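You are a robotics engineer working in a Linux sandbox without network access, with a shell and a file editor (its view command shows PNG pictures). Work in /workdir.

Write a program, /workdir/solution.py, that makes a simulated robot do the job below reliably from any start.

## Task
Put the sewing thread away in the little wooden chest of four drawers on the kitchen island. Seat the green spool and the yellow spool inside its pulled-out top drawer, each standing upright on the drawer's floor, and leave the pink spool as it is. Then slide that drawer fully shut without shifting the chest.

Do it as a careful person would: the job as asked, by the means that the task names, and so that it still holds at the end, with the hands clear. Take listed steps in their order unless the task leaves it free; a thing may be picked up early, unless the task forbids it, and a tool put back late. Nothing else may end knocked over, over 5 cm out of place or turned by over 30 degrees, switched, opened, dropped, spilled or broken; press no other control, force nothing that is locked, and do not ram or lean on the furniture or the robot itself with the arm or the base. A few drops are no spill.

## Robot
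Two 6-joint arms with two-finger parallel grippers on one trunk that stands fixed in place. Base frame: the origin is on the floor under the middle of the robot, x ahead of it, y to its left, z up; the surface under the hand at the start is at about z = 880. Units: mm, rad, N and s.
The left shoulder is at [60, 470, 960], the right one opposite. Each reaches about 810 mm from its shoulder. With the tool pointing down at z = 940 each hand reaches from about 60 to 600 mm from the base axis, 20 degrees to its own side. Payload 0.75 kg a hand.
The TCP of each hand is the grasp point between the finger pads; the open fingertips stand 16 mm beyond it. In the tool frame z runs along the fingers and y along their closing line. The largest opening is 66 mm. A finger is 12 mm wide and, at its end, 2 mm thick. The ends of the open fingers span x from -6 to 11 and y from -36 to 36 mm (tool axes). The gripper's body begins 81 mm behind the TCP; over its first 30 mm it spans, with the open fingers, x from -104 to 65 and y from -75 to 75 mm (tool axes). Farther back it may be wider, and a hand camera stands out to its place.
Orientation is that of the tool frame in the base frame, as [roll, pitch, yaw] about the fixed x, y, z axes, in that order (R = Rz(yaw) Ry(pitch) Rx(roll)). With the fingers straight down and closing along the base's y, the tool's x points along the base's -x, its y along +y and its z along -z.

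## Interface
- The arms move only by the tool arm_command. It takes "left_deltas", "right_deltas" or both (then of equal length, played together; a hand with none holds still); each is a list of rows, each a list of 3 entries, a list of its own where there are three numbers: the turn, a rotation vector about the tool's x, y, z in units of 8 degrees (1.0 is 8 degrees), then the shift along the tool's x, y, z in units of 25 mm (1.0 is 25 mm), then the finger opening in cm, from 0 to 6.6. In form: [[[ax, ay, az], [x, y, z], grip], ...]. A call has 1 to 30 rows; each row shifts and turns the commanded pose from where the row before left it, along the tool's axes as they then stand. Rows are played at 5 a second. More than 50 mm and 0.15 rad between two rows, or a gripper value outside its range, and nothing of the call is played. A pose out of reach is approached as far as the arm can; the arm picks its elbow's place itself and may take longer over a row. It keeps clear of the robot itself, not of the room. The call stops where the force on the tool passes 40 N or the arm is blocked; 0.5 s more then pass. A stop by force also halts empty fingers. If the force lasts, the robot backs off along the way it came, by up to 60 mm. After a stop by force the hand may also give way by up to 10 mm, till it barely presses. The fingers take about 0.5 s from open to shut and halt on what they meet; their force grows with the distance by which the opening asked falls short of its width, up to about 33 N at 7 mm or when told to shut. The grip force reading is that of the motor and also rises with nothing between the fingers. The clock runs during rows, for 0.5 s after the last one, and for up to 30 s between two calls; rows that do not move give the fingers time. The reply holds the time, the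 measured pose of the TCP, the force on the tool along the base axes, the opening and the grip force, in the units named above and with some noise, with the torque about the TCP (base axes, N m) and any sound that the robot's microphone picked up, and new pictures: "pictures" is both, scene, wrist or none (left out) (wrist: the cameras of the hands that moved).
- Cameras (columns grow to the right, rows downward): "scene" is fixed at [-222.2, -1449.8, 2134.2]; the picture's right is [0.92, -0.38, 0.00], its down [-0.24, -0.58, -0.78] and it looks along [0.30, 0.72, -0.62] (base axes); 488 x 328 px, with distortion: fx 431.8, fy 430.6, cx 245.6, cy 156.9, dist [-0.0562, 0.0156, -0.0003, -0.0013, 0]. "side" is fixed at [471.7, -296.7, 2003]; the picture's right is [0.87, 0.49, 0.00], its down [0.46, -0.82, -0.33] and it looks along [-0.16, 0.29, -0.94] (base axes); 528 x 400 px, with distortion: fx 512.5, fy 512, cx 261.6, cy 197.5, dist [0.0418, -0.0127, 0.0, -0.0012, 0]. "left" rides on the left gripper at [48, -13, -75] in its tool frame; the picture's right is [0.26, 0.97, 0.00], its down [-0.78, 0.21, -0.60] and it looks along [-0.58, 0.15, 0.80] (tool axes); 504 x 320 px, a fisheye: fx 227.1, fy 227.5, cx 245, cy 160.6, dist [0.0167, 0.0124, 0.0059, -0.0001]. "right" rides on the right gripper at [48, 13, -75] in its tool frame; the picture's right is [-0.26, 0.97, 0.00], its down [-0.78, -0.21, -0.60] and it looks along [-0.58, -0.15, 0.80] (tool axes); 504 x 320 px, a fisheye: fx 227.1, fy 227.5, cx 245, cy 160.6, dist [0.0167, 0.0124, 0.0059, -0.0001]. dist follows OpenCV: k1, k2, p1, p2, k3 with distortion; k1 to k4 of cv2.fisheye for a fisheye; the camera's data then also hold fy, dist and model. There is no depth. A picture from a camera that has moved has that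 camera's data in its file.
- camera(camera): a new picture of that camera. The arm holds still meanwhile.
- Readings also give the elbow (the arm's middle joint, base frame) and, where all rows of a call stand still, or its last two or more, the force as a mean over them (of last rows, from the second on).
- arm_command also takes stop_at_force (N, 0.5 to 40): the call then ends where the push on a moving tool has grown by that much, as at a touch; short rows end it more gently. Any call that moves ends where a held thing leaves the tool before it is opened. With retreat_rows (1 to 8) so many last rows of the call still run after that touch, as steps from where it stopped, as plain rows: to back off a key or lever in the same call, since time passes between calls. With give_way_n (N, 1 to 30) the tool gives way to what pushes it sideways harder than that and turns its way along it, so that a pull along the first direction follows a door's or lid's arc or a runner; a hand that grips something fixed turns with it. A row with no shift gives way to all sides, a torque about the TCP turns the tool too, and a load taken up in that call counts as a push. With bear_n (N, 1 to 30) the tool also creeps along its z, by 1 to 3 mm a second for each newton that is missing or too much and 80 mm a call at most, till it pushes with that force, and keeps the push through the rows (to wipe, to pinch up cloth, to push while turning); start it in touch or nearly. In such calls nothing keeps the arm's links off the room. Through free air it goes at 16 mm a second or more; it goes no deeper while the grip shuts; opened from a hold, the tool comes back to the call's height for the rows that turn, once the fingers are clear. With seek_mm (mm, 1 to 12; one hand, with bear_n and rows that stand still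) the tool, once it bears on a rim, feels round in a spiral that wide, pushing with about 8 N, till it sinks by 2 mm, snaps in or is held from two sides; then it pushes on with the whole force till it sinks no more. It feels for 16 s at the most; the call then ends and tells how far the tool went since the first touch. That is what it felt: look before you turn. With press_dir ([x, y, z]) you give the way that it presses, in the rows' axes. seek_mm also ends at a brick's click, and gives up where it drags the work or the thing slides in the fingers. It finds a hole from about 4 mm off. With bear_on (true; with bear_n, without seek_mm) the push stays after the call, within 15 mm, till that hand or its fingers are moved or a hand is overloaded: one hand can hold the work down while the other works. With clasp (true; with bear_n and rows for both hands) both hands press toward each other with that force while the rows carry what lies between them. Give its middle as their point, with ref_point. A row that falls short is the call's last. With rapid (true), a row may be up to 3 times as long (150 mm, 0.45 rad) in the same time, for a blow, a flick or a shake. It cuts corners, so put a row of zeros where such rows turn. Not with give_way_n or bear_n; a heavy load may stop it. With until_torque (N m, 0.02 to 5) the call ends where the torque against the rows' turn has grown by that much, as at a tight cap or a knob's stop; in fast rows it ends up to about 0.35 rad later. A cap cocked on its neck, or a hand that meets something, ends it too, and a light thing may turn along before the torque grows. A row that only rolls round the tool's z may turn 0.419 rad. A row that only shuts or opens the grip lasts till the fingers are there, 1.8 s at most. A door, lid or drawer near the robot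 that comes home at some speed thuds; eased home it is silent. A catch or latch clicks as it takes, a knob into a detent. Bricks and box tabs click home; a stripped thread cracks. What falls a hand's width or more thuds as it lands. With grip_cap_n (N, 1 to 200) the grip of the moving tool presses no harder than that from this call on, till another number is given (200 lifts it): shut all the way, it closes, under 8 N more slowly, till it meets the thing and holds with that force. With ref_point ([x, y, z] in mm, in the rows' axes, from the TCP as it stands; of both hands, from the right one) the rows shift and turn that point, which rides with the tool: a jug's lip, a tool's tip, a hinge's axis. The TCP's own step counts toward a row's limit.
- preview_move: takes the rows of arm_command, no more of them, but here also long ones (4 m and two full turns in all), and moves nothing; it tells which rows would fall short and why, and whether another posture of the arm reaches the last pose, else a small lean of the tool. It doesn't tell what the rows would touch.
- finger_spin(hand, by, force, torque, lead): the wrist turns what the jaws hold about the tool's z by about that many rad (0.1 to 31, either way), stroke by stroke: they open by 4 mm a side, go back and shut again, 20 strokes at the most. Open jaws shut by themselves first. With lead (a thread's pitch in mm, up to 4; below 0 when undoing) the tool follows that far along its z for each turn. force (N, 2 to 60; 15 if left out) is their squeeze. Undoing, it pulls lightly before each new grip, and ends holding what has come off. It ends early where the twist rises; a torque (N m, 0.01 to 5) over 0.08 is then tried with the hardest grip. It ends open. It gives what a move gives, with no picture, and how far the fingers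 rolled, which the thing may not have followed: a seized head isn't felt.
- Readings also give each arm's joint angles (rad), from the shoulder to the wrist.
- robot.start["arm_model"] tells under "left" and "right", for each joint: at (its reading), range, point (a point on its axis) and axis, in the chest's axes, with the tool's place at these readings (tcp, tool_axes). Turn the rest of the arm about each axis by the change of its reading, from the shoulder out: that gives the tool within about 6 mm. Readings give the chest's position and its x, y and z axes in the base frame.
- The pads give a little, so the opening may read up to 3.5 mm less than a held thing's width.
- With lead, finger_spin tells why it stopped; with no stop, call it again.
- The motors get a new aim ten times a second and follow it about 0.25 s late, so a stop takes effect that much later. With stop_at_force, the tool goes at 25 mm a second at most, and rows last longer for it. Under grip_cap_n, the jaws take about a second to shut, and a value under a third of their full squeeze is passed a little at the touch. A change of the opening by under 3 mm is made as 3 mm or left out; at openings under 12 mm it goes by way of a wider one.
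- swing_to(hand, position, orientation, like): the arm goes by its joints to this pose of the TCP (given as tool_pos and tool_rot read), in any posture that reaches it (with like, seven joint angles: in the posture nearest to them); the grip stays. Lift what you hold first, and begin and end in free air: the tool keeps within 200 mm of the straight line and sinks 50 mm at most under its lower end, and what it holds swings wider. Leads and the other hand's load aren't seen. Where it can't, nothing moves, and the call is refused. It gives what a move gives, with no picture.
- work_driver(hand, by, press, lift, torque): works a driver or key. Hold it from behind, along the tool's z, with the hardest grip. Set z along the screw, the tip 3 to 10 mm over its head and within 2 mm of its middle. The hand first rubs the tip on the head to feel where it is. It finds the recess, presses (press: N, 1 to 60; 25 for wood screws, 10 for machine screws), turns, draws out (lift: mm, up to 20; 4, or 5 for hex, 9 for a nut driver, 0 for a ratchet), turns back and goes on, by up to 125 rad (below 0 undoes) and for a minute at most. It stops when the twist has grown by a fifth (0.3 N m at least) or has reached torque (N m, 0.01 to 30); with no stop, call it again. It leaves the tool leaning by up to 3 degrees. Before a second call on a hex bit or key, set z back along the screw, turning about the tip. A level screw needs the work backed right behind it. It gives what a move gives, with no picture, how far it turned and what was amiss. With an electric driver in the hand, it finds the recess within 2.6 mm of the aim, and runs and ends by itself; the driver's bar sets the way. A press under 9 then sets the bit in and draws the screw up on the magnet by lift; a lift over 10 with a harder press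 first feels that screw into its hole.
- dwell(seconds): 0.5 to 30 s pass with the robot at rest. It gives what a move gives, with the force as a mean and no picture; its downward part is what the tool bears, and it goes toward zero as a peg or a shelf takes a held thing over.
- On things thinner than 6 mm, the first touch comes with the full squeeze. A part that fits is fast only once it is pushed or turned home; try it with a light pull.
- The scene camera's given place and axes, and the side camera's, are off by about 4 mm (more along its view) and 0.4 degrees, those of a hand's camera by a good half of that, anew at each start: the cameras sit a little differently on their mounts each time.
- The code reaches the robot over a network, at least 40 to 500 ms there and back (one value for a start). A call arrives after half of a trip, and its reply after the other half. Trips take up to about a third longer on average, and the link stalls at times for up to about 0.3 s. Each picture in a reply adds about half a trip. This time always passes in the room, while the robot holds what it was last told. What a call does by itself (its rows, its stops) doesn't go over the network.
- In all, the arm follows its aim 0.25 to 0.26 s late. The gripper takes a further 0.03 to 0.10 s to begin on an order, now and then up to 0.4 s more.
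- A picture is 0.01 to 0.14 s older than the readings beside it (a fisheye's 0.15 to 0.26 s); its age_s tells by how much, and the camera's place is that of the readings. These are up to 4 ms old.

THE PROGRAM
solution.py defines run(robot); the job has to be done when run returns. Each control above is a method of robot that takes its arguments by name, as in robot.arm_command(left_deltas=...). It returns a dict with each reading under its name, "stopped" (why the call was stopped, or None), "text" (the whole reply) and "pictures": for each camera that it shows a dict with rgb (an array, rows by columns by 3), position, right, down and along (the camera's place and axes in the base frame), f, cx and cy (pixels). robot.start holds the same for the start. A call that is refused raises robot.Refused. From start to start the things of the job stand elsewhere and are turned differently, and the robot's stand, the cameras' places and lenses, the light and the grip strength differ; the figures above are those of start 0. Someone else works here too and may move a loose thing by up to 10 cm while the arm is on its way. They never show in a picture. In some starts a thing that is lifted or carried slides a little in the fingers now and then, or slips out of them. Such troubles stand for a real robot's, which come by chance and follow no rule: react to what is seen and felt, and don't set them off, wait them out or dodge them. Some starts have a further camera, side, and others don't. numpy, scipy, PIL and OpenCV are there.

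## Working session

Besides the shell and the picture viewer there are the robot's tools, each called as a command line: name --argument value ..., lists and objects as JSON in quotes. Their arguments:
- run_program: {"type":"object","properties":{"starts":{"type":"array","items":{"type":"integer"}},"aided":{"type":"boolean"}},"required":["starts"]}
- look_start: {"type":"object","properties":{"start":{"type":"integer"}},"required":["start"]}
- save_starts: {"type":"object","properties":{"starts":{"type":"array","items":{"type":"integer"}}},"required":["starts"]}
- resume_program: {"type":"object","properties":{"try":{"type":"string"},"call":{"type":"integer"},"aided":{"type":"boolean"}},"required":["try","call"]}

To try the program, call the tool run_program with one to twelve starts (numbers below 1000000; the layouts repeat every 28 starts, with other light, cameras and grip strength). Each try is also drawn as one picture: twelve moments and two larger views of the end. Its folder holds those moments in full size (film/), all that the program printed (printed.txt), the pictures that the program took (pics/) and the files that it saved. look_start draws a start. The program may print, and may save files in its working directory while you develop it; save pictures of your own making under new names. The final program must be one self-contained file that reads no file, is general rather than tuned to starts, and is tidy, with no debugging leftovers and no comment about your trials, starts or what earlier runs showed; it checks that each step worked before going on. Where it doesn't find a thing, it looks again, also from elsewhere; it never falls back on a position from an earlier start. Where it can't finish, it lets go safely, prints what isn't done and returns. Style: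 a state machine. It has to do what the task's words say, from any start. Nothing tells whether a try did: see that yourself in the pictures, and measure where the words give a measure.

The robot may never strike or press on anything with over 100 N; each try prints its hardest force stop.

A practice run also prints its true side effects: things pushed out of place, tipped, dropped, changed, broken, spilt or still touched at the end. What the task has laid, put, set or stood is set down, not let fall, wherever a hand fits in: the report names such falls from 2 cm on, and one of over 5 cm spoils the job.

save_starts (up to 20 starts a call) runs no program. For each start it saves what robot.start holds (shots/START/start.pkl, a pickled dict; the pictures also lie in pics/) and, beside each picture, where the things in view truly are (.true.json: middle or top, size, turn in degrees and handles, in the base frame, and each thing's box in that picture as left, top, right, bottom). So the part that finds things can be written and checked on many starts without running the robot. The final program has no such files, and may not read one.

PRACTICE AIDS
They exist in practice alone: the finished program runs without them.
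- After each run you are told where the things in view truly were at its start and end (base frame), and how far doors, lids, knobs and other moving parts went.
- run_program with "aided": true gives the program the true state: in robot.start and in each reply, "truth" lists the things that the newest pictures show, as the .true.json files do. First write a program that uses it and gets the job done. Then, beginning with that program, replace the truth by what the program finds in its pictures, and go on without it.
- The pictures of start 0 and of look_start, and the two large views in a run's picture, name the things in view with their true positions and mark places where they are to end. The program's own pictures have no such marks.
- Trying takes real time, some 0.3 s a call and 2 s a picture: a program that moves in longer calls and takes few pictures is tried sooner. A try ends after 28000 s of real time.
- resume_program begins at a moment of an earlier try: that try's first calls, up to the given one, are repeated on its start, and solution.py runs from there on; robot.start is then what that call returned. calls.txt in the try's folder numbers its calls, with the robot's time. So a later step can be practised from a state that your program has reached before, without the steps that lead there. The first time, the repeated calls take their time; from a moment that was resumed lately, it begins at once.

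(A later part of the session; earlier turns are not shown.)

run_program --starts '[3000,3001,3002,3003,3004,3005,3006,3007,3008,3009]'

```text
start 3000: the program ran to its end; ended at 828 s after 557 calls; force stops 0; side effects: none; picture: runs/017_start3000/film.png
truly, at the start (base frame, mm): thread spool middle [370.0, -247.0, 901.0], turned -137.0 degrees; thread spool middle [339.0, 210.0, 901.0], turned -21.0 degrees; thread drawer middle [357.0, 0.0, 976.0], slid to 112.0 (shut 0.0, open 112.0); thread spool middle [421.0, 8.0, 981.0], turned -180.0 degrees; buttons drawer middle [469.0, -100.0, 976.0], slid to 0.0 (shut 0.0, open 112.0); coins drawer middle [469.0, -100.0, 911.0], slid to 0.0 (shut 0.0, open 112.0); pegs drawer middle [469.0, 0.0, 911.0], slid to 0.0 (shut 0.0, open 112.0); little sewing chest middle [500.0, -50.0, 953.0], turned -90.0 degrees; ice dish middle [400.0, 350.0, 898.0], turned 90.0 degrees; seasoning top drawer middle [388.0, 170.0, 729.0], slid to 0.0 (shut 0.0, open 276.0); tableware top drawer middle [390.0, -270.0, 748.0], slid to 0.0 (shut 0.0, open 276.0); lettuce heart middle [644.0, -227.0, 898.0], turned 83.0 degrees; noodle bowl middle [645.0, -250.0, 921.0], turned 90.0 degrees; white radish piece middle [400.0, 500.0, 930.0], turned 90.0 degrees; yuzu half middle [680.0, 82.0, 902.0], turned 90.0 degrees; mandarin half middle [680.0, 138.0, 902.0], turned 90.0 degrees
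truly, at the end (base frame, mm): thread spool middle [477.0, 3.0, 981.0], turned -117.0 degrees; thread spool middle [442.0, 8.0, 981.0], turned 127.0 degrees; thread drawer middle [469.0, 0.0, 976.0], slid to 0.0 (shut 0.0, open 112.0); ice dish middle [400.0, 350.0, 898.0], turned 90.0 degrees; white radish piece middle [400.0, 500.0, 930.0], turned 90.0 degrees; vacuum pump middle [388.0, 650.0, 1039.0], slid to -0.0 (shut 0.0, open 34.0); buttons drawer middle [469.0, -100.0, 976.0], slid to 0.0 (shut 0.0, open 112.0); vacuum keeper lid middle [402.0, 650.0, 975.0], turned to -0.0 degrees (shut 0.0, open 100.0); tableware top drawer middle [390.0, -270.0, 748.0], slid to 0.0 (shut 0.0, open 276.0); coins drawer middle [469.0, -100.0, 911.0], slid to 0.0 (shut 0.0, open 112.0); pegs drawer middle [469.0, 0.0, 911.0], slid to 0.0 (shut 0.0, open 112.0)
truly, parts that move: thread drawer slides from 0 (shut) to 112 (open) mm: 112 at the start, -0 to 112 on the way, 0 at the end; buttons drawer slides from 0 (shut) to 112 (open) mm: 0 at the start, 0 to 0 on the way, 0 at the end; coins drawer slides from 0 (shut) to 112 (open) mm: 0 at the start, 0 to 0 on the way, 0 at the end; pegs drawer slides from 0 (shut) to 112 (open) mm: 0 at the start, 0 to 0 on the way, 0 at the end; seasoning top drawer slides from 0 (shut) to 276 (open) mm: 0 at the start, 0 to 0 on the way, 0 at the end; tableware top drawer slides from 0 (shut) to 276 (open) mm: 0 at the start, 0 to 0 on the way, 0 at the end; vacuum pump slides from 0 (shut) to 34 (open) mm: -0 at the start, -0 to -0 on the way, -0 at the end; vacuum keeper lid turns from 0 (shut) to 100 (open) degrees: -0 at the start, -0 to -0 on the way, -0 at the end
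Done: both spools stand in the drawer, and it is shut.
surv reac gras carr set_ rele veri reac gras carr set_ rele veri reac gras carr set_ rele veri reac gras carr set_ rele veri reac gras carr set_ rele veri reac gras carr set_ rele veri reac gras carr set_ rele veri reac gras carr set_ rele veri reac gras carr set_ rele veri reac gras carr set_ rele veri reac gras carr set_ rele veri reac gras carr set_ rele veri reac gras carr set_ rele veri reac gras carr set_ rele veri reac gras carr set_ rele veri reac gras carr set_ rele veri reac gras carr set_ rele veri reac gras carr set_ rele veri reac gras carr set_ rele veri reac gras carr set_ rele veri reac gras carr set_ rele veri insp meet push ease ease ease with fini

start 3001: the program ran to its end; ended at 168 s after 97 calls; force stops 0; side effects: none; picture: runs/017_start3001/film.png
truly, at the start (base frame, mm): thread spool middle [349.0, -122.0, 901.0], turned 173.0 degrees; thread drawer top [431.0, 50.0, 959.0], turned -90.0 degrees; thread spool middle [498.0, 190.0, 901.0], turned -15.0 degrees; thread drawer middle [407.0, 50.0, 976.0], slid to 112.0 (shut 0.0, open 112.0); thread spool middle [471.0, 58.0, 981.0], turned 180.0 degrees; buttons drawer middle [519.0, -50.0, 976.0], slid to 0.0 (shut 0.0, open 112.0); coins drawer middle [519.0, -50.0, 911.0], slid to 0.0 (shut 0.0, open 112.0); pegs drawer middle [519.0, 50.0, 911.0], slid to 0.0 (shut 0.0, open 112.0); little sewing chest middle [550.0, 0.0, 953.0], turned -90.0 degrees; ice dish middle [450.0, 400.0, 898.0], turned 90.0 degrees; tableware top drawer middle [440.0, -220.0, 748.0], slid to 0.0 (shut 0.0, open 276.0); seasoning top drawer middle [438.0, 220.0, 729.0], slid to 0.0 (shut 0.0, open 276.0)
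truly, at the end (base frame, mm): thread spool middle [532.0, 57.0, 981.0], turned -157.0 degrees; thread spool middle [496.0, 50.0, 981.0], turned 25.0 degrees; thread drawer middle [519.0, 50.0, 976.0], slid to 0.0 (shut 0.0, open 112.0); ice dish middle [450.0, 400.0, 898.0], turned 90.0 degrees; white radish piece middle [450.0, 550.0, 930.0], turned 90.0 degrees; vacuum pump middle [438.0, 700.0, 1039.0], slid to -0.0 (shut 0.0, open 34.0); buttons drawer middle [519.0, -50.0, 976.0], slid to 0.0 (shut 0.0, open 112.0); tableware top drawer middle [440.0, -220.0, 748.0], slid to 0.0 (shut 0.0, open 276.0); vacuum keeper lid middle [453.0, 700.0, 975.0], turned to -0.0 degrees (shut 0.0, open 100.0); coins drawer middle [519.0, -50.0, 911.0], slid to 0.0 (shut 0.0, open 112.0); pegs drawer middle [519.0, 50.0, 911.0], slid to 0.0 (shut 0.0, open 112.0); thread spool middle [583.0, 58.0, 981.0], turned 180.0 degrees
truly, parts that move: thread drawer slides from 0 (shut) to 112 (open) mm: 112 at the start, 0 to 112 on the way, 0 at the end; buttons drawer slides from 0 (shut) to 112 (open) mm: 0 at the start, 0 to 0 on the way, 0 at the end; coins drawer slides from 0 (shut) to 112 (open) mm: 0 at the start, 0 to 0 on the way, 0 at the end; pegs drawer slides from 0 (shut) to 112 (open) mm: 0 at the start, 0 to 0 on the way, 0 at the end; tableware top drawer slides from 0 (shut) to 276 (open) mm: 0 at the start, 0 to 0 on the way, 0 at the end; seasoning top drawer slides from 0 (shut) to 276 (open) mm: 0 at the start, 0 to 0 on the way, 0 at the end; tableware second drawer slides from 0 (shut) to 276 (open) mm: 0 at the start, 0 to 0 on the way, 0 at the end; vacuum pump slides from 0 (shut) to 34 (open) mm: -0 at the start, -0 to -0 on the way, -0 at the end
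Done: both spools stand in the drawer, and it is shut.
surv reac gras miss sear reac gras carr set_ rele veri reac gras carr set_ rele veri insp meet push ease ease ease with fini

start 3002: the program ran to its end; ended at 155 s after 90 calls; force stops 0; side effects: none; picture: runs/017_start3002/film.png
truly, at the start (base frame, mm): thread spool middle [433.0, -293.0, 901.0], turned 85.0 degrees; thread drawer top [431.0, 50.0, 959.0], turned -90.0 degrees; thread spool middle [426.0, 143.0, 901.0], turned 149.0 degrees; thread drawer middle [407.0, 50.0, 976.0], slid to 112.0 (shut 0.0, open 112.0); thread spool middle [471.0, 58.0, 981.0], turned -180.0 degrees; buttons drawer middle [519.0, -50.0, 976.0], slid to 0.0 (shut 0.0, open 112.0); pegs drawer middle [519.0, 50.0, 911.0], slid to 0.0 (shut 0.0, open 112.0); coins drawer middle [519.0, -50.0, 911.0], slid to 0.0 (shut 0.0, open 112.0); ice dish middle [450.0, 400.0, 898.0], turned 90.0 degrees; little sewing chest middle [550.0, 0.0, 953.0], turned -90.0 degrees; seasoning top drawer middle [438.0, 220.0, 729.0], slid to 0.0 (shut 0.0, open 276.0); tableware top drawer middle [440.0, -220.0, 748.0], slid to 0.0 (shut 0.0, open 276.0); white radish piece middle [450.0, 550.0, 930.0], turned 90.0 degrees
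truly, at the end (base frame, mm): thread spool middle [530.0, 58.0, 981.0], turned 135.0 degrees; thread spool middle [496.0, 49.0, 981.0], turned -120.0 degrees; thread drawer middle [519.0, 50.0, 976.0], slid to 0.0 (shut 0.0, open 112.0); ice dish middle [450.0, 400.0, 898.0], turned 90.0 degrees; white radish piece middle [450.0, 550.0, 930.0], turned 90.0 degrees; vacuum pump middle [438.0, 700.0, 1039.0], slid to -0.0 (shut 0.0, open 34.0); buttons drawer middle [519.0, -50.0, 976.0], slid to 0.0 (shut 0.0, open 112.0); vacuum keeper lid middle [452.0, 700.0, 975.0], turned to -0.0 degrees (shut 0.0, open 100.0); tableware top drawer middle [440.0, -220.0, 748.0], slid to 0.0 (shut 0.0, open 276.0); coins drawer middle [519.0, -50.0, 911.0], slid to 0.0 (shut 0.0, open 112.0); pegs drawer middle [519.0, 50.0, 911.0], slid to 0.0 (shut 0.0, open 112.0)
truly, parts that move: thread drawer slides from 0 (shut) to 112 (open) mm: 112 at the start, -0 to 112 on the way, 0 at the end; buttons drawer slides from 0 (shut) to 112 (open) mm: 0 at the start, 0 to 0 on the way, 0 at the end; pegs drawer slides from 0 (shut) to 112 (open) mm: 0 at the start, 0 to 0 on the way, 0 at the end; coins drawer slides from 0 (shut) to 112 (open) mm: 0 at the start, 0 to 0 on the way, 0 at the end; seasoning top drawer slides from 0 (shut) to 276 (open) mm: 0 at the start, 0 to 0 on the way, 0 at the end; tableware top drawer slides from 0 (shut) to 276 (open) mm: 0 at the start, 0 to 0 on the way, 0 at the end; tableware second drawer slides from 0 (shut) to 276 (open) mm: 0 at the start, 0 to 0 on the way, 0 at the end; vacuum pump slides from 0 (shut) to 34 (open) mm: -0 at the start, -0 to -0 on the way, -0 at the end
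Done: both spools stand in the drawer, and it is shut.
surv reac reac gras carr set_ rele veri reac gras carr set_ rele veri insp meet push ease ease ease with fini

start 3003: the program ran to its end; ended at 157 s after 89 calls; force stops 0; side effects: none; picture: runs/017_start3003/film.png
truly, at the start (base frame, mm): thread spool middle [526.0, -201.0, 901.0], turned -4.0 degrees; thread drawer top [381.0, 0.0, 959.0], turned -90.0 degrees; thread spool middle [314.0, 132.0, 901.0], turned 148.0 degrees; thread drawer middle [357.0, 0.0, 976.0], slid to 112.0 (shut 0.0, open 112.0); thread spool middle [421.0, 8.0, 981.0], turned 180.0 degrees; pegs drawer middle [469.0, 0.0, 911.0], slid to -0.0 (shut 0.0, open 112.0); ice dish middle [400.0, 350.0, 898.0], turned 90.0 degrees; buttons drawer middle [469.0, -100.0, 976.0], slid to 0.0 (shut 0.0, open 112.0); little sewing chest middle [500.0, -50.0, 953.0], turned -90.0 degrees; takoyaki dumpling middle [618.0, -714.0, 898.0], turned 92.0 degrees; tea top drawer middle [388.0, -710.0, 729.0], slid to 0.0 (shut 0.0, open 276.0); takoyaki dumpling middle [625.0, -763.0, 901.0], turned 94.0 degrees; takoyaki dumpling middle [634.0, -799.0, 900.0], turned 88.0 degrees; oblong plate middle [630.0, -780.0, 888.0], turned 90.0 degrees; coins drawer middle [469.0, -100.0, 911.0], slid to -0.0 (shut 0.0, open 112.0); takoyaki dumpling middle [634.0, -853.0, 901.0], turned 89.0 degrees
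truly, at the end (base frame, mm): thread spool middle [483.0, 4.0, 981.0], turned -25.0 degrees; thread spool middle [446.0, 1.0, 981.0], turned -162.0 degrees; thread drawer middle [469.0, 0.0, 976.0], slid to -0.0 (shut 0.0, open 112.0); ice dish middle [400.0, 350.0, 898.0], turned 90.0 degrees; white radish piece middle [400.0, 500.0, 930.0], turned 90.0 degrees; vacuum pump middle [388.0, 650.0, 1039.0], slid to -0.0 (shut 0.0, open 34.0); buttons drawer middle [469.0, -100.0, 976.0], slid to 0.0 (shut 0.0, open 112.0); vacuum keeper lid middle [403.0, 650.0, 975.0], turned to -0.0 degrees (shut 0.0, open 100.0); tableware top drawer middle [390.0, -270.0, 748.0], slid to 0.0 (shut 0.0, open 276.0); coins drawer middle [469.0, -100.0, 911.0], slid to 0.0 (shut 0.0, open 112.0); pegs drawer middle [469.0, 0.0, 911.0], slid to 0.0 (shut 0.0, open 112.0)
truly, parts that move: thread drawer slides from 0 (shut) to 112 (open) mm: 112 at the start, -0 to 112 on the way, -0 at the end; pegs drawer slides from 0 (shut) to 112 (open) mm: -0 at the start, -0 to -0 on the way, 0 at the end; buttons drawer slides from 0 (shut) to 112 (open) mm: 0 at the start, 0 to 0 on the way, 0 at the end; tea top drawer slides from 0 (shut) to 276 (open) mm: 0 at the start, 0 to 0 on the way, 0 at the end; coins drawer slides from 0 (shut) to 112 (open) mm: -0 at the start, -0 to -0 on the way, 0 at the end; tableware top drawer slides from 0 (shut) to 276 (open) mm: 0 at the start, 0 to 0 on the way, 0 at the end; seasoning top drawer slides from 0 (shut) to 276 (open) mm: 0 at the start, 0 to 0 on the way, 0 at the end; vacuum keeper lid turns from 0 (shut) to 100 (open) degrees: -0 at the start, -0 to -0 on the way, -0 at the end
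Done: both spools stand in the drawer, and it is shut.
surv reac gras carr set_ rele veri reac gras carr set_ rele veri insp meet push ease ease ease with fini

start 3004: the program ran to its end; ended at 184 s after 94 calls; force stops 0; side effects: none; picture: runs/017_start3004/film.png
truly, at the start (base frame, mm): thread spool middle [432.0, -254.0, 901.0], turned 75.0 degrees; thread drawer top [431.0, 50.0, 959.0], turned -90.0 degrees; thread spool middle [565.0, 165.0, 901.0], turned 177.0 degrees; thread drawer middle [407.0, 50.0, 976.0], slid to 112.0 (shut 0.0, open 112.0); buttons drawer middle [519.0, -50.0, 976.0], slid to 0.0 (shut 0.0, open 112.0); pegs drawer middle [519.0, 50.0, 911.0], slid to 0.0 (shut 0.0, open 112.0); coins drawer middle [519.0, -50.0, 911.0], slid to 0.0 (shut 0.0, open 112.0); ice dish middle [450.0, 400.0, 898.0], turned 90.0 degrees; little sewing chest middle [550.0, 0.0, 953.0], turned -90.0 degrees; seasoning top drawer middle [438.0, 220.0, 729.0], slid to 0.0 (shut 0.0, open 276.0); tableware top drawer middle [440.0, -220.0, 748.0], slid to 0.0 (shut 0.0, open 276.0); white radish piece middle [450.0, 550.0, 930.0], turned 90.0 degrees
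truly, at the end (base frame, mm): thread spool middle [534.0, 60.0, 981.0], turned 117.0 degrees; thread spool middle [496.0, 51.0, 981.0], turned -114.0 degrees; thread drawer middle [519.0, 50.0, 976.0], slid to 0.0 (shut 0.0, open 112.0); ice dish middle [450.0, 400.0, 898.0], turned 90.0 degrees; white radish piece middle [450.0, 550.0, 930.0], turned 90.0 degrees; vacuum pump middle [438.0, 700.0, 1039.0], slid to -0.0 (shut 0.0, open 34.0); buttons drawer middle [519.0, -50.0, 976.0], slid to 0.0 (shut 0.0, open 112.0); vacuum keeper lid middle [453.0, 700.0, 975.0], turned to -0.0 degrees (shut 0.0, open 100.0); tableware top drawer middle [440.0, -220.0, 748.0], slid to 0.0 (shut 0.0, open 276.0); coins drawer middle [519.0, -50.0, 911.0], slid to 0.0 (shut 0.0, open 112.0); pegs drawer middle [519.0, 50.0, 911.0], slid to 0.0 (shut 0.0, open 112.0)
truly, parts that move: thread drawer slides from 0 (shut) to 112 (open) mm: 112 at the start, -0 to 112 on the way, 0 at the end; buttons drawer slides from 0 (shut) to 112 (open) mm: 0 at the start, 0 to 0 on the way, 0 at the end; pegs drawer slides from 0 (shut) to 112 (open) mm: 0 at the start, 0 to 0 on the way, 0 at the end; coins drawer slides from 0 (shut) to 112 (open) mm: 0 at the start, 0 to 0 on the way, 0 at the end; seasoning top drawer slides from 0 (shut) to 276 (open) mm: 0 at the start, 0 to 0 on the way, 0 at the end; tableware top drawer slides from 0 (shut) to 276 (open) mm: 0 at the start, 0 to 0 on the way, 0 at the end; tableware second drawer slides from 0 (shut) to 276 (open) mm: 0 at the start, 0 to 0 on the way, 0 at the end; vacuum pump slides from 0 (shut) to 34 (open) mm: -0 at the start, -0 to -0 on the way, -0 at the end
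Done: both spools stand in the drawer, and it is shut.
surv reac reac gras carr set_ carr set_ rele veri reac gras carr set_ rele veri insp meet push ease ease ease with fini

start 3005: the program ran to its end; ended at 202 s after 111 calls; force stops 0; side effects: none; picture: runs/017_start3005/film.png
truly, at the start (base frame, mm): thread spool middle [343.0, -165.0, 901.0], turned -11.0 degrees; thread drawer top [381.0, 50.0, 959.0], turned -90.0 degrees; thread spool middle [324.0, 94.0, 901.0], turned -23.0 degrees; thread drawer middle [357.0, 50.0, 976.0], slid to 112.0 (shut 0.0, open 112.0); buttons drawer middle [469.0, -50.0, 976.0], slid to 0.0 (shut 0.0, open 112.0); coins drawer middle [469.0, -50.0, 911.0], slid to 0.0 (shut 0.0, open 112.0); little sewing chest middle [500.0, 0.0, 953.0], turned -90.0 degrees; ice dish middle [400.0, 400.0, 898.0], turned 90.0 degrees; seasoning top drawer middle [388.0, 220.0, 729.0], slid to 0.0 (shut 0.0, open 276.0); tableware top drawer middle [390.0, -220.0, 748.0], slid to 0.0 (shut 0.0, open 276.0); mandarin half middle [680.0, 188.0, 902.0], turned 90.0 degrees; white radish piece middle [400.0, 550.0, 930.0], turned 90.0 degrees; yuzu half middle [680.0, 132.0, 902.0], turned 90.0 degrees; small plate middle [680.0, 160.0, 891.0], turned 90.0 degrees; pickling cucumber middle [671.0, 298.0, 903.0], turned 90.0 degrees; noodle bowl middle [645.0, -200.0, 921.0], turned 90.0 degrees
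truly, at the end (base frame, mm): thread spool middle [483.0, 59.0, 981.0], turned -11.0 degrees; thread spool middle [446.0, 51.0, 981.0], turned 62.0 degrees; thread drawer middle [469.0, 50.0, 976.0], slid to 0.0 (shut 0.0, open 112.0); ice dish middle [400.0, 400.0, 898.0], turned 90.0 degrees; white radish piece middle [400.0, 550.0, 930.0], turned 90.0 degrees; vacuum pump middle [388.0, 700.0, 1039.0], slid to -0.0 (shut 0.0, open 34.0); buttons drawer middle [469.0, -50.0, 976.0], slid to 0.0 (shut 0.0, open 112.0); vacuum keeper lid middle [403.0, 700.0, 975.0], turned to -0.0 degrees (shut 0.0, open 100.0); tableware top drawer middle [390.0, -220.0, 748.0], slid to 0.0 (shut 0.0, open 276.0); coins drawer middle [469.0, -50.0, 911.0], slid to 0.0 (shut 0.0, open 112.0); pegs drawer middle [469.0, 50.0, 911.0], slid to 0.0 (shut 0.0, open 112.0)
truly, parts that move: thread drawer slides from 0 (shut) to 112 (open) mm: 112 at the start, -0 to 112 on the way, 0 at the end; buttons drawer slides from 0 (shut) to 112 (open) mm: 0 at the start, 0 to 0 on the way, 0 at the end; coins drawer slides from 0 (shut) to 112 (open) mm: 0 at the start, 0 to 0 on the way, 0 at the end; seasoning top drawer slides from 0 (shut) to 276 (open) mm: 0 at the start, 0 to 0 on the way, 0 at the end; tableware top drawer slides from 0 (shut) to 276 (open) mm: 0 at the start, 0 to 0 on the way, 0 at the end; pegs drawer slides from 0 (shut) to 112 (open) mm: 0 at the start, 0 to 0 on the way, 0 at the end; tableware second drawer slides from 0 (shut) to 276 (open) mm: 0 at the start, 0 to 0 on the way, 0 at the end; vacuum pump slides from 0 (shut) to 34 (open) mm: -0 at the start, -0 to -0 on the way, -0 at the end
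Done: both spools stand in the drawer, and it is shut.
surv reac gras carr set_ rele veri reac gras carr set_ rele veri reac gras carr set_ rele veri insp meet push ease ease ease with fini

start 3006: the program ran to its end; ended at 151 s after 95 calls; force stops 0; side effects: none; picture: runs/017_start3006/film.png
truly, at the start (base frame, mm): thread spool middle [456.0, -319.0, 901.0], turned 79.0 degrees; thread drawer top [431.0, 50.0, 959.0], turned -90.0 degrees; thread spool middle [545.0, 148.0, 901.0], turned 75.0 degrees; thread drawer middle [407.0, 50.0, 976.0], slid to 112.0 (shut 0.0, open 112.0); thread spool middle [471.0, 58.0, 981.0], turned 180.0 degrees; buttons drawer middle [519.0, -50.0, 976.0], slid to 0.0 (shut 0.0, open 112.0); coins drawer middle [519.0, -50.0, 911.0], slid to 0.0 (shut 0.0, open 112.0); pegs drawer middle [519.0, 50.0, 911.0], slid to 0.0 (shut 0.0, open 112.0); little sewing chest middle [550.0, 0.0, 953.0], turned -90.0 degrees; tableware top drawer middle [440.0, -220.0, 748.0], slid to 0.0 (shut 0.0, open 276.0); ice dish middle [450.0, 400.0, 898.0], turned 90.0 degrees; seasoning top drawer middle [438.0, 220.0, 729.0], slid to 0.0 (shut 0.0, open 276.0)
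truly, at the end (base frame, mm): thread spool middle [534.0, 47.0, 981.0], turned 118.0 degrees; thread spool middle [497.0, 51.0, 981.0], turned 155.0 degrees; thread drawer middle [520.0, 51.0, 976.0], slid to -0.0 (shut 0.0, open 112.0); ice dish middle [450.0, 400.0, 898.0], turned 90.0 degrees; white radish piece middle [450.0, 550.0, 930.0], turned 90.0 degrees; vacuum pump middle [438.0, 700.0, 1039.0], slid to -0.0 (shut 0.0, open 34.0); buttons drawer middle [520.0, -49.0, 976.0], slid to 0.0 (shut 0.0, open 112.0); vacuum keeper lid middle [453.0, 700.0, 975.0], turned to -0.0 degrees (shut 0.0, open 100.0); tableware top drawer middle [440.0, -220.0, 748.0], slid to 0.0 (shut 0.0, open 276.0); coins drawer middle [520.0, -49.0, 911.0], slid to 0.0 (shut 0.0, open 112.0); pegs drawer middle [520.0, 51.0, 911.0], slid to 0.0 (shut 0.0, open 112.0)
truly, parts that move: thread drawer slides from 0 (shut) to 112 (open) mm: 112 at the start, -0 to 112 on the way, -0 at the end; buttons drawer slides from 0 (shut) to 112 (open) mm: 0 at the start, 0 to 0 on the way, 0 at the end; coins drawer slides from 0 (shut) to 112 (open) mm: 0 at the start, 0 to 0 on the way, 0 at the end; pegs drawer slides from 0 (shut) to 112 (open) mm: 0 at the start, 0 to 0 on the way, 0 at the end; tableware top drawer slides from 0 (shut) to 276 (open) mm: 0 at the start, 0 to 0 on the way, 0 at the end; seasoning top drawer slides from 0 (shut) to 276 (open) mm: 0 at the start, 0 to 0 on the way, 0 at the end; tableware second drawer slides from 0 (shut) to 276 (open) mm: 0 at the start, 0 to 0 on the way, 0 at the end; vacuum pump slides from 0 (shut) to 34 (open) mm: -0 at the start, -0 to -0 on the way, -0 at the end
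Done: both spools stand in the drawer, and it is shut.
surv reac reac gras carr set_ rele veri reac gras carr set_ rele veri insp meet push ease ease ease with fini

start 3007: the program ran to its end; ended at 152 s after 87 calls; force stops 0; side effects: none; picture: runs/017_start3007/film.png
truly, at the start (base frame, mm): thread spool middle [331.0, -281.0, 901.0], turned 100.0 degrees; thread drawer top [381.0, 50.0, 959.0], turned -90.0 degrees; thread spool middle [387.0, 235.0, 901.0], turned 30.0 degrees; thread drawer middle [357.0, 50.0, 976.0], slid to 112.0 (shut 0.0, open 112.0); thread spool middle [421.0, 58.0, 981.0], turned 180.0 degrees; buttons drawer middle [469.0, -50.0, 976.0], slid to 0.0 (shut 0.0, open 112.0); pegs drawer middle [469.0, 50.0, 911.0], slid to 0.0 (shut 0.0, open 112.0); little sewing chest middle [500.0, 0.0, 953.0], turned -90.0 degrees; coins drawer middle [469.0, -50.0, 911.0], slid to 0.0 (shut 0.0, open 112.0); ice dish middle [400.0, 400.0, 898.0], turned 90.0 degrees; seasoning top drawer middle [388.0, 220.0, 729.0], slid to 0.0 (shut 0.0, open 276.0); tableware top drawer middle [390.0, -220.0, 748.0], slid to 0.0 (shut 0.0, open 276.0); yuzu half middle [680.0, 132.0, 902.0], turned 90.0 degrees; mandarin half middle [680.0, 188.0, 902.0], turned 90.0 degrees; small plate middle [680.0, 160.0, 891.0], turned 90.0 degrees; pickling cucumber middle [671.0, 298.0, 903.0], turned 90.0 degrees
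truly, at the end (base frame, mm): thread spool middle [478.0, 52.0, 981.0], turned 138.0 degrees; thread spool middle [441.0, 51.0, 981.0], turned 70.0 degrees; thread drawer middle [469.0, 50.0, 976.0], slid to 0.0 (shut 0.0, open 112.0); ice dish middle [400.0, 400.0, 898.0], turned 90.0 degrees; white radish piece middle [400.0, 550.0, 930.0], turned 90.0 degrees; vacuum pump middle [388.0, 700.0, 1039.0], slid to -0.0 (shut 0.0, open 34.0); buttons drawer middle [469.0, -50.0, 976.0], slid to 0.0 (shut 0.0, open 112.0); vacuum keeper lid middle [403.0, 700.0, 975.0], turned to -0.0 degrees (shut 0.0, open 100.0); tableware top drawer middle [390.0, -220.0, 748.0], slid to 0.0 (shut 0.0, open 276.0); coins drawer middle [469.0, -50.0, 911.0], slid to 0.0 (shut 0.0, open 112.0); pegs drawer middle [469.0, 50.0, 911.0], slid to 0.0 (shut 0.0, open 112.0)
truly, parts that move: thread drawer slides from 0 (shut) to 112 (open) mm: 112 at the start, -0 to 112 on the way, 0 at the end; buttons drawer slides from 0 (shut) to 112 (open) mm: 0 at the start, 0 to 0 on the way, 0 at the end; pegs drawer slides from 0 (shut) to 112 (open) mm: 0 at the start, 0 to 0 on the way, 0 at the end; coins drawer slides from 0 (shut) to 112 (open) mm: 0 at the start, 0 to 0 on the way, 0 at the end; seasoning top drawer slides from 0 (shut) to 276 (open) mm: 0 at the start, 0 to 0 on the way, 0 at the end; tableware top drawer slides from 0 (shut) to 276 (open) mm: 0 at the start, 0 to 0 on the way, 0 at the end; vacuum pump slides from 0 (shut) to 34 (open) mm: -0 at the start, -0 to -0 on the way, -0 at the end; vacuum keeper lid turns from 0 (shut) to 100 (open) degrees: -0 at the start, -0 to -0 on the way, -0 at the end
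Done: both spools stand in the drawer, and it is shut.
surv reac gras carr set_ rele veri reac gras carr set_ rele veri insp meet push ease ease ease with fini

start 3008: the program ran to its end; ended at 167 s after 91 calls; force stops 0; side effects: none; picture: runs/017_start3008/film.png
truly, at the start (base frame, mm): thread spool middle [430.0, -197.0, 901.0], turned 1.0 degrees; thread spool middle [442.0, 248.0, 901.0], turned 100.0 degrees; thread drawer middle [357.0, 50.0, 976.0], slid to 112.0 (shut 0.0, open 112.0); thread spool middle [421.0, 58.0, 981.0], turned 180.0 degrees; buttons drawer middle [469.0, -50.0, 976.0], slid to 0.0 (shut 0.0, open 112.0); button middle [493.0, -50.0, 962.0], turned -180.0 degrees; coins drawer middle [469.0, -50.0, 911.0], slid to 0.0 (shut 0.0, open 112.0); little sewing chest middle [500.0, 0.0, 953.0], turned -90.0 degrees; pegs drawer middle [469.0, 50.0, 911.0], slid to 0.0 (shut 0.0, open 112.0); ice dish middle [400.0, 400.0, 898.0], turned 90.0 degrees; tableware top drawer middle [390.0, -220.0, 748.0], slid to 0.0 (shut 0.0, open 276.0); seasoning top drawer middle [388.0, 220.0, 729.0], slid to 0.0 (shut 0.0, open 276.0); lettuce heart middle [644.0, -177.0, 898.0], turned 83.0 degrees; noodle bowl middle [645.0, -200.0, 921.0], turned 90.0 degrees; mandarin half middle [680.0, 188.0, 902.0], turned 90.0 degrees; yuzu half middle [680.0, 132.0, 902.0], turned 90.0 degrees
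truly, at the end (base frame, mm): thread spool middle [483.0, 57.0, 981.0], turned 10.0 degrees; thread spool middle [443.0, 50.0, 981.0], turned 131.0 degrees; thread drawer middle [469.0, 50.0, 976.0], slid to 0.0 (shut 0.0, open 112.0); ice dish middle [400.0, 400.0, 898.0], turned 90.0 degrees; white radish piece middle [400.0, 550.0, 930.0], turned 90.0 degrees; vacuum pump middle [388.0, 700.0, 1039.0], slid to -0.0 (shut 0.0, open 34.0); buttons drawer middle [469.0, -50.0, 976.0], slid to 0.0 (shut 0.0, open 112.0); vacuum keeper lid middle [403.0, 700.0, 975.0], turned to -0.0 degrees (shut 0.0, open 100.0); tableware top drawer middle [390.0, -220.0, 748.0], slid to 0.0 (shut 0.0, open 276.0); coins drawer middle [469.0, -50.0, 911.0], slid to 0.0 (shut 0.0, open 112.0); pegs drawer middle [469.0, 50.0, 911.0], slid to 0.0 (shut 0.0, open 112.0)
truly, parts that move: thread drawer slides from 0 (shut) to 112 (open) mm: 112 at the start, -0 to 112 on the way, 0 at the end; buttons drawer slides from 0 (shut) to 112 (open) mm: 0 at the start, 0 to 0 on the way, 0 at the end; coins drawer slides from 0 (shut) to 112 (open) mm: 0 at the start, 0 to 0 on the way, 0 at the end; pegs drawer slides from 0 (shut) to 112 (open) mm: 0 at the start, 0 to 0 on the way, 0 at the end; tableware top drawer slides from 0 (shut) to 276 (open) mm: 0 at the start, 0 to 0 on the way, 0 at the end; seasoning top drawer slides from 0 (shut) to 276 (open) mm: 0 at the start, 0 to 0 on the way, 0 at the end; vacuum pump slides from 0 (shut) to 34 (open) mm: -0 at the start, -0 to -0 on the way, -0 at the end; vacuum keeper lid turns from 0 (shut) to 100 (open) degrees: -0 at the start, -0 to -0 on the way, -0 at the end
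Done: both spools stand in the drawer, and it is shut.
surv reac gras carr set_ carr set_ rele veri reac reac gras carr set_ rele veri insp meet push ease ease ease with fini

start 3009: the program ran to its end; ended at 176 s after 86 calls; force stops 0; side effects: none; picture: runs/017_start3009/film.png
truly, at the start (base frame, mm): thread spool middle [341.0, -86.0, 901.0], turned -124.0 degrees; thread drawer top [381.0, 50.0, 959.0], turned -90.0 degrees; thread spool middle [400.0, 266.0, 901.0], turned -152.0 degrees; thread drawer middle [357.0, 50.0, 976.0], slid to 112.0 (shut 0.0, open 112.0); thread spool middle [421.0, 58.0, 981.0], turned -180.0 degrees; buttons drawer middle [469.0, -50.0, 976.0], slid to 0.0 (shut 0.0, open 112.0); button middle [493.0, -50.0, 962.0], turned -180.0 degrees; coins drawer middle [469.0, -50.0, 911.0], slid to 0.0 (shut 0.0, open 112.0); little sewing chest middle [500.0, 0.0, 953.0], turned -90.0 degrees; pegs drawer middle [469.0, 50.0, 911.0], slid to 0.0 (shut 0.0, open 112.0); ice dish middle [400.0, 400.0, 898.0], turned 90.0 degrees; tableware top drawer middle [390.0, -220.0, 748.0], slid to 0.0 (shut 0.0, open 276.0); seasoning top drawer middle [388.0, 220.0, 729.0], slid to 0.0 (shut 0.0, open 276.0); white radish piece middle [400.0, 550.0, 930.0], turned 90.0 degrees; lettuce heart middle [644.0, -177.0, 898.0], turned 83.0 degrees; noodle bowl middle [645.0, -200.0, 921.0], turned 90.0 degrees
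truly, at the end (base frame, mm): thread spool middle [478.0, 45.0, 981.0], turned -94.0 degrees; thread spool middle [443.0, 47.0, 981.0], turned -121.0 degrees; thread drawer middle [469.0, 50.0, 976.0], slid to 0.0 (shut 0.0, open 112.0); ice dish middle [400.0, 400.0, 898.0], turned 90.0 degrees; white radish piece middle [400.0, 550.0, 930.0], turned 90.0 degrees; vacuum pump middle [388.0, 700.0, 1039.0], slid to -0.0 (shut 0.0, open 34.0); buttons drawer middle [469.0, -50.0, 976.0], slid to 0.0 (shut 0.0, open 112.0); vacuum keeper lid middle [402.0, 700.0, 975.0], turned to -0.0 degrees (shut 0.0, open 100.0); tableware top drawer middle [390.0, -220.0, 748.0], slid to 0.0 (shut 0.0, open 276.0); coins drawer middle [469.0, -50.0, 911.0], slid to 0.0 (shut 0.0, open 112.0); pegs drawer middle [469.0, 50.0, 911.0], slid to 0.0 (shut 0.0, open 112.0); release valve button middle [424.0, 722.0, 981.0], slid to -0.0 (shut 0.0, open 3.0); vacuum keeper middle [400.0, 700.0, 923.0], turned 90.0 degrees
truly, parts that move: thread drawer slides from 0 (shut) to 112 (open) mm: 112 at the start, -0 to 112 on the way, 0 at the end; buttons drawer slides from 0 (shut) to 112 (open) mm: 0 at the start, 0 to 0 on the way, 0 at the end; coins drawer slides from 0 (shut) to 112 (open) mm: 0 at the start, 0 to 0 on the way, 0 at the end; pegs drawer slides from 0 (shut) to 112 (open) mm: 0 at the start, 0 to 0 on the way, 0 at the end; tableware top drawer slides from 0 (shut) to 276 (open) mm: 0 at the start, 0 to 0 on the way, 0 at the end; seasoning top drawer slides from 0 (shut) to 276 (open) mm: 0 at the start, 0 to 0 on the way, 0 at the end; vacuum pump slides from 0 (shut) to 34 (open) mm: -0 at the start, -0 to -0 on the way, -0 at the end; vacuum keeper lid turns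 from 0 (shut) to 100 (open) degrees: -0 at the start, -0 to -0 on the way, -0 at the end
Done: both spools stand in the drawer, and it is shut.
surv reac gras carr set_ rele veri reac reac gras carr set_ rele veri insp meet push ease ease ease with fini
```

```bash
cd /workdir; grep -v "move c" runs/017_start3000/trace.txt | head -120
```

```text
== survey  c0
 v0 c3 l ok 227/309 s111.3 
     yellow [-81.4 259.1  21.5]  0.72 0.32
     pink [  0.8  57.4 100.9]  0.79 0.22
 v1 c5 l ok 133/154 s113.5 
     yellow [-83.  259.3  21.4]  0.74 0.28
 v2 c8 r ok 182/200 s113.5 
     green [ -52.2 -201.8   21.5]  1.03 -0.02
 v3 c10 r ok 337/406 s113.8 
     green [ -50.6 -197.1   21.4]  1.04 -0.02
     pink [ -1.8  54.4 101. ]  0.82 0.20
== choose  c10
== reach green c10
 v4 c12 r ok 50/63 s113.7 
     green [ -50.2 -197.7   21.5]  1.08 -0.06
   plan right tilt 15 h40 room 12.0 None worth 10.7
== grasp green c12
 v5 c16 r no 12/21 s113.7 
     green [ -49.9 -196.4   21.5]  1.20 -0.19
 v6 c18 r no 12/21 s113.7 
     held [ -49.4 -197.8   22.4] t2 in tool [ 4.6 -0.1 17. ] 13 0.97 0.04 op 23.6
== carry green c18
   place h 60 [-54.7  53.7 101. ] room 11.8 spare 9
== set_down green c21
 v7 c22 r ok 189/221 s113.5 
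     held [-51.8  54.1 188.1] t9 in tool [ 5.1 -0.1 15.9] 13 0.86 0.15 op 23.6
 v8 c24 r ok 202/262 s113.2 
     held [-55.5  56.6 148.4] t4 in tool [ 5.2 -0.  15.9] 13 0.95 0.06 op 23.6
 v9 c26 r ok 194/255 s112.8 
     bore [-52.8  53.4 120.5] -> [0.2 0.1 0. ] c0.5
 v10 c28 r ok 172/210 s112.6 
     bore [-55.5  53.6 103.9] -> [ 0.2  0.2 -0. ] c0.6
 v11 c30 r ok 167/207 s112.4 
     bore [-54.3  53.5 101.9] -> [ 0.1  0.2 -0. ] c0.5
== release green c30
== verify green c32
 v12 c34 r ok 237/319 s112.4 
     bore [-54.2  52.5 101. ] -> [-1.  -0.4  0. ] c0.8
     yellow [-81.7 263.7  21.5]  0.68 0.32
     pink [  1.9  58.6 100.9]  0.82 0.18
== choose green c34
== reach yellow c34
 v13 c37 l ok 84/104 s112.6 
     yellow [-83.1 260.5  21.4]  0.84 0.19
   plan left tilt 10 h-50 room 12.0 None worth 3.3
== grasp yellow c37
 v14 c43 l ok 39/80 s112.6 
     yellow [-85.4 263.4  21.4]  1.05 -0.03
 v15 c47 l no 15/17 s112.6 
     held [-84.6 263.4  22.3] t5 in tool [ 3.9 -0.1 19.6] 5 0.94 0.06 op 24.8
== carry yellow c47
   place h -45 [-80.  220.   21.5] room 12.0 spare 153
== set_down yellow c50
 v16 c51 l ok 73/87 s112.6 
     held [-80.5 220.3 189.1] t0 in tool [ 3.8 -0.1 19.9] 6 0.95 0.06 op 24.8
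 v17 c53 l no 0/25 s112.6 
     held [-78.1 220.8  71.2] t0 in tool [ 3.9 -0.1 19.8] 6 0.95 0.06 op 24.8
 v18 c55 l no 0/17 s112.6 
     held [-80.6 219.7  37.4] t0 in tool [ 3.9 -0.2 19.7] 6 0.95 0.06 op 24.8
 v19 c57 l no 0/13 s112.6 
     held [-80.5 220.5  25. ] t0 in tool [ 3.9 -0.2 19.7] 5 0.95 0.06 op 24.8
 v20 c59 l no 0/13 s112.6 
     held [-79.8 219.7  22.3] t0 in tool [ 3.9 -0.1 19.7] 5 0.95 0.06 op 24.8
== release yellow c59
== verify yellow c61
 v21 c63 l ok 78/118 s112.6 
     bore [-54.4  52.5 101. ] NONE
     yellow [-79.6 221.7  21.4]  0.85 0.17
== choose yellow c63
== reach yellow c63
 v22 c65 l ok 88/138 s112.6 
     yellow [-79.4 222.8  21.4]  0.89 0.14
   plan left tilt 10 h-50 room 12.0 None worth 3.2
== grasp yellow c65
 v23 c70 l ok 71/105 s112.6 
     yellow [-79.7 222.7  21.4]  1.05 -0.04
 v24 c72 l no 1/10 s112.6 
     held [-78.8 222.5  20.8] t4 in tool [ 5.3 -0.1 19.4] 5 0.95 0.06 op 24.8
== carry yellow c72
   place h -45 [-80.  220.   21.5] room 12.0 spare 152
== set_down yellow c75
 v25 c76 l ok 53/65 s112.6 
     held [-81.7 217.5 186.7] t0 in tool [ 5.3 -0.2 19.5] 6 0.95 0.06 op 24.5
 v26 c78 l no 23/25 s112.6 
     held [-78.4 221.7  71.1] t1 in tool [ 5.4 -0.1 19.3] 6 0.95 0.05 op 24.5
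 v27 c80 l no 17/17 s112.6 
     held [-81.2 219.9  37.4] t0 in tool [ 5.3 -0.1 19.3] 6 0.95 0.05 op 24.5
 v28 c82 l no 15/15 s112.6 
     held [-79.6 219.2  27.2] t0 in tool [ 5.3 -0.2 19.4] 6 0.95 0.05 op 24.5
 v29 c84 l no 13/13 s112.6 
     held [-80.  219.5  22.2] t0 in tool [ 5.3 -0.1 19.4] 6 0.95 0.06 op 24.5
== release yellow c84
== verify yellow c86
 v30 c88 l ok 69/108 s112.6 
     bore [-54.3  52.5 101. ] NONE
     yellow [-80.5 221.6  21.4]  0.87 0.15
== choose yellow c88
== reach yellow c88
 v31 c90 l ok 85/143 s112.5 
     yellow [-80.6 222.6  21.4]  0.89 0.14
   plan left tilt 10 h-50 room 12.0 None worth 3.2
== grasp yellow c90
 v32 c93 l ok 70/110 s112.5 
     yellow [-80.9 222.3  21.3]  1.02 -0.01
 v33 c96 l no 13/13 s112.5 
     held [-80.4 220.1  21.7] t4 in tool [ 1.8 -0.  17.8] 5 0.95 0.05 op 23.9
== carry yellow c96
   place h -45 [-80.  220.   21.5] room 12.0 spare 155
== set_down yellow c99
 v34 c100 l ok 75/86 s112.5 
     held [-81.1 218.9 189.5] t1 in tool [ 1.9 -0.  17.4] 5 0.96 0.05 op 23.9
 v35 c102 l no 24/25 s112.5 
     held [-81.5 221.1  72.9] t0 in tool [ 1.9 -0.  17.5] 5 0.96 0.05 op 23.9
 v36 c104 l no 15/15 s112.5 
     held [-78.4 220.   35.3] t0 in tool [ 1.8 -0.  17.5] 5 0.96 0.05 op 23.9
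 v37 c106 l no 13/13 s112.5 
     held [-79.8 219.7  26.8] t0 in tool [ 1.8 -0.  17.5] 5 0.96 0.05 op 23.9
 v38 c108 l no 12/12 s112.5 
     held [-80.8 220.7  22.7] t0 in tool [ 1.8 -0.  17.4] 5 0.96 0.05 op 23.9
== release yellow c108
```

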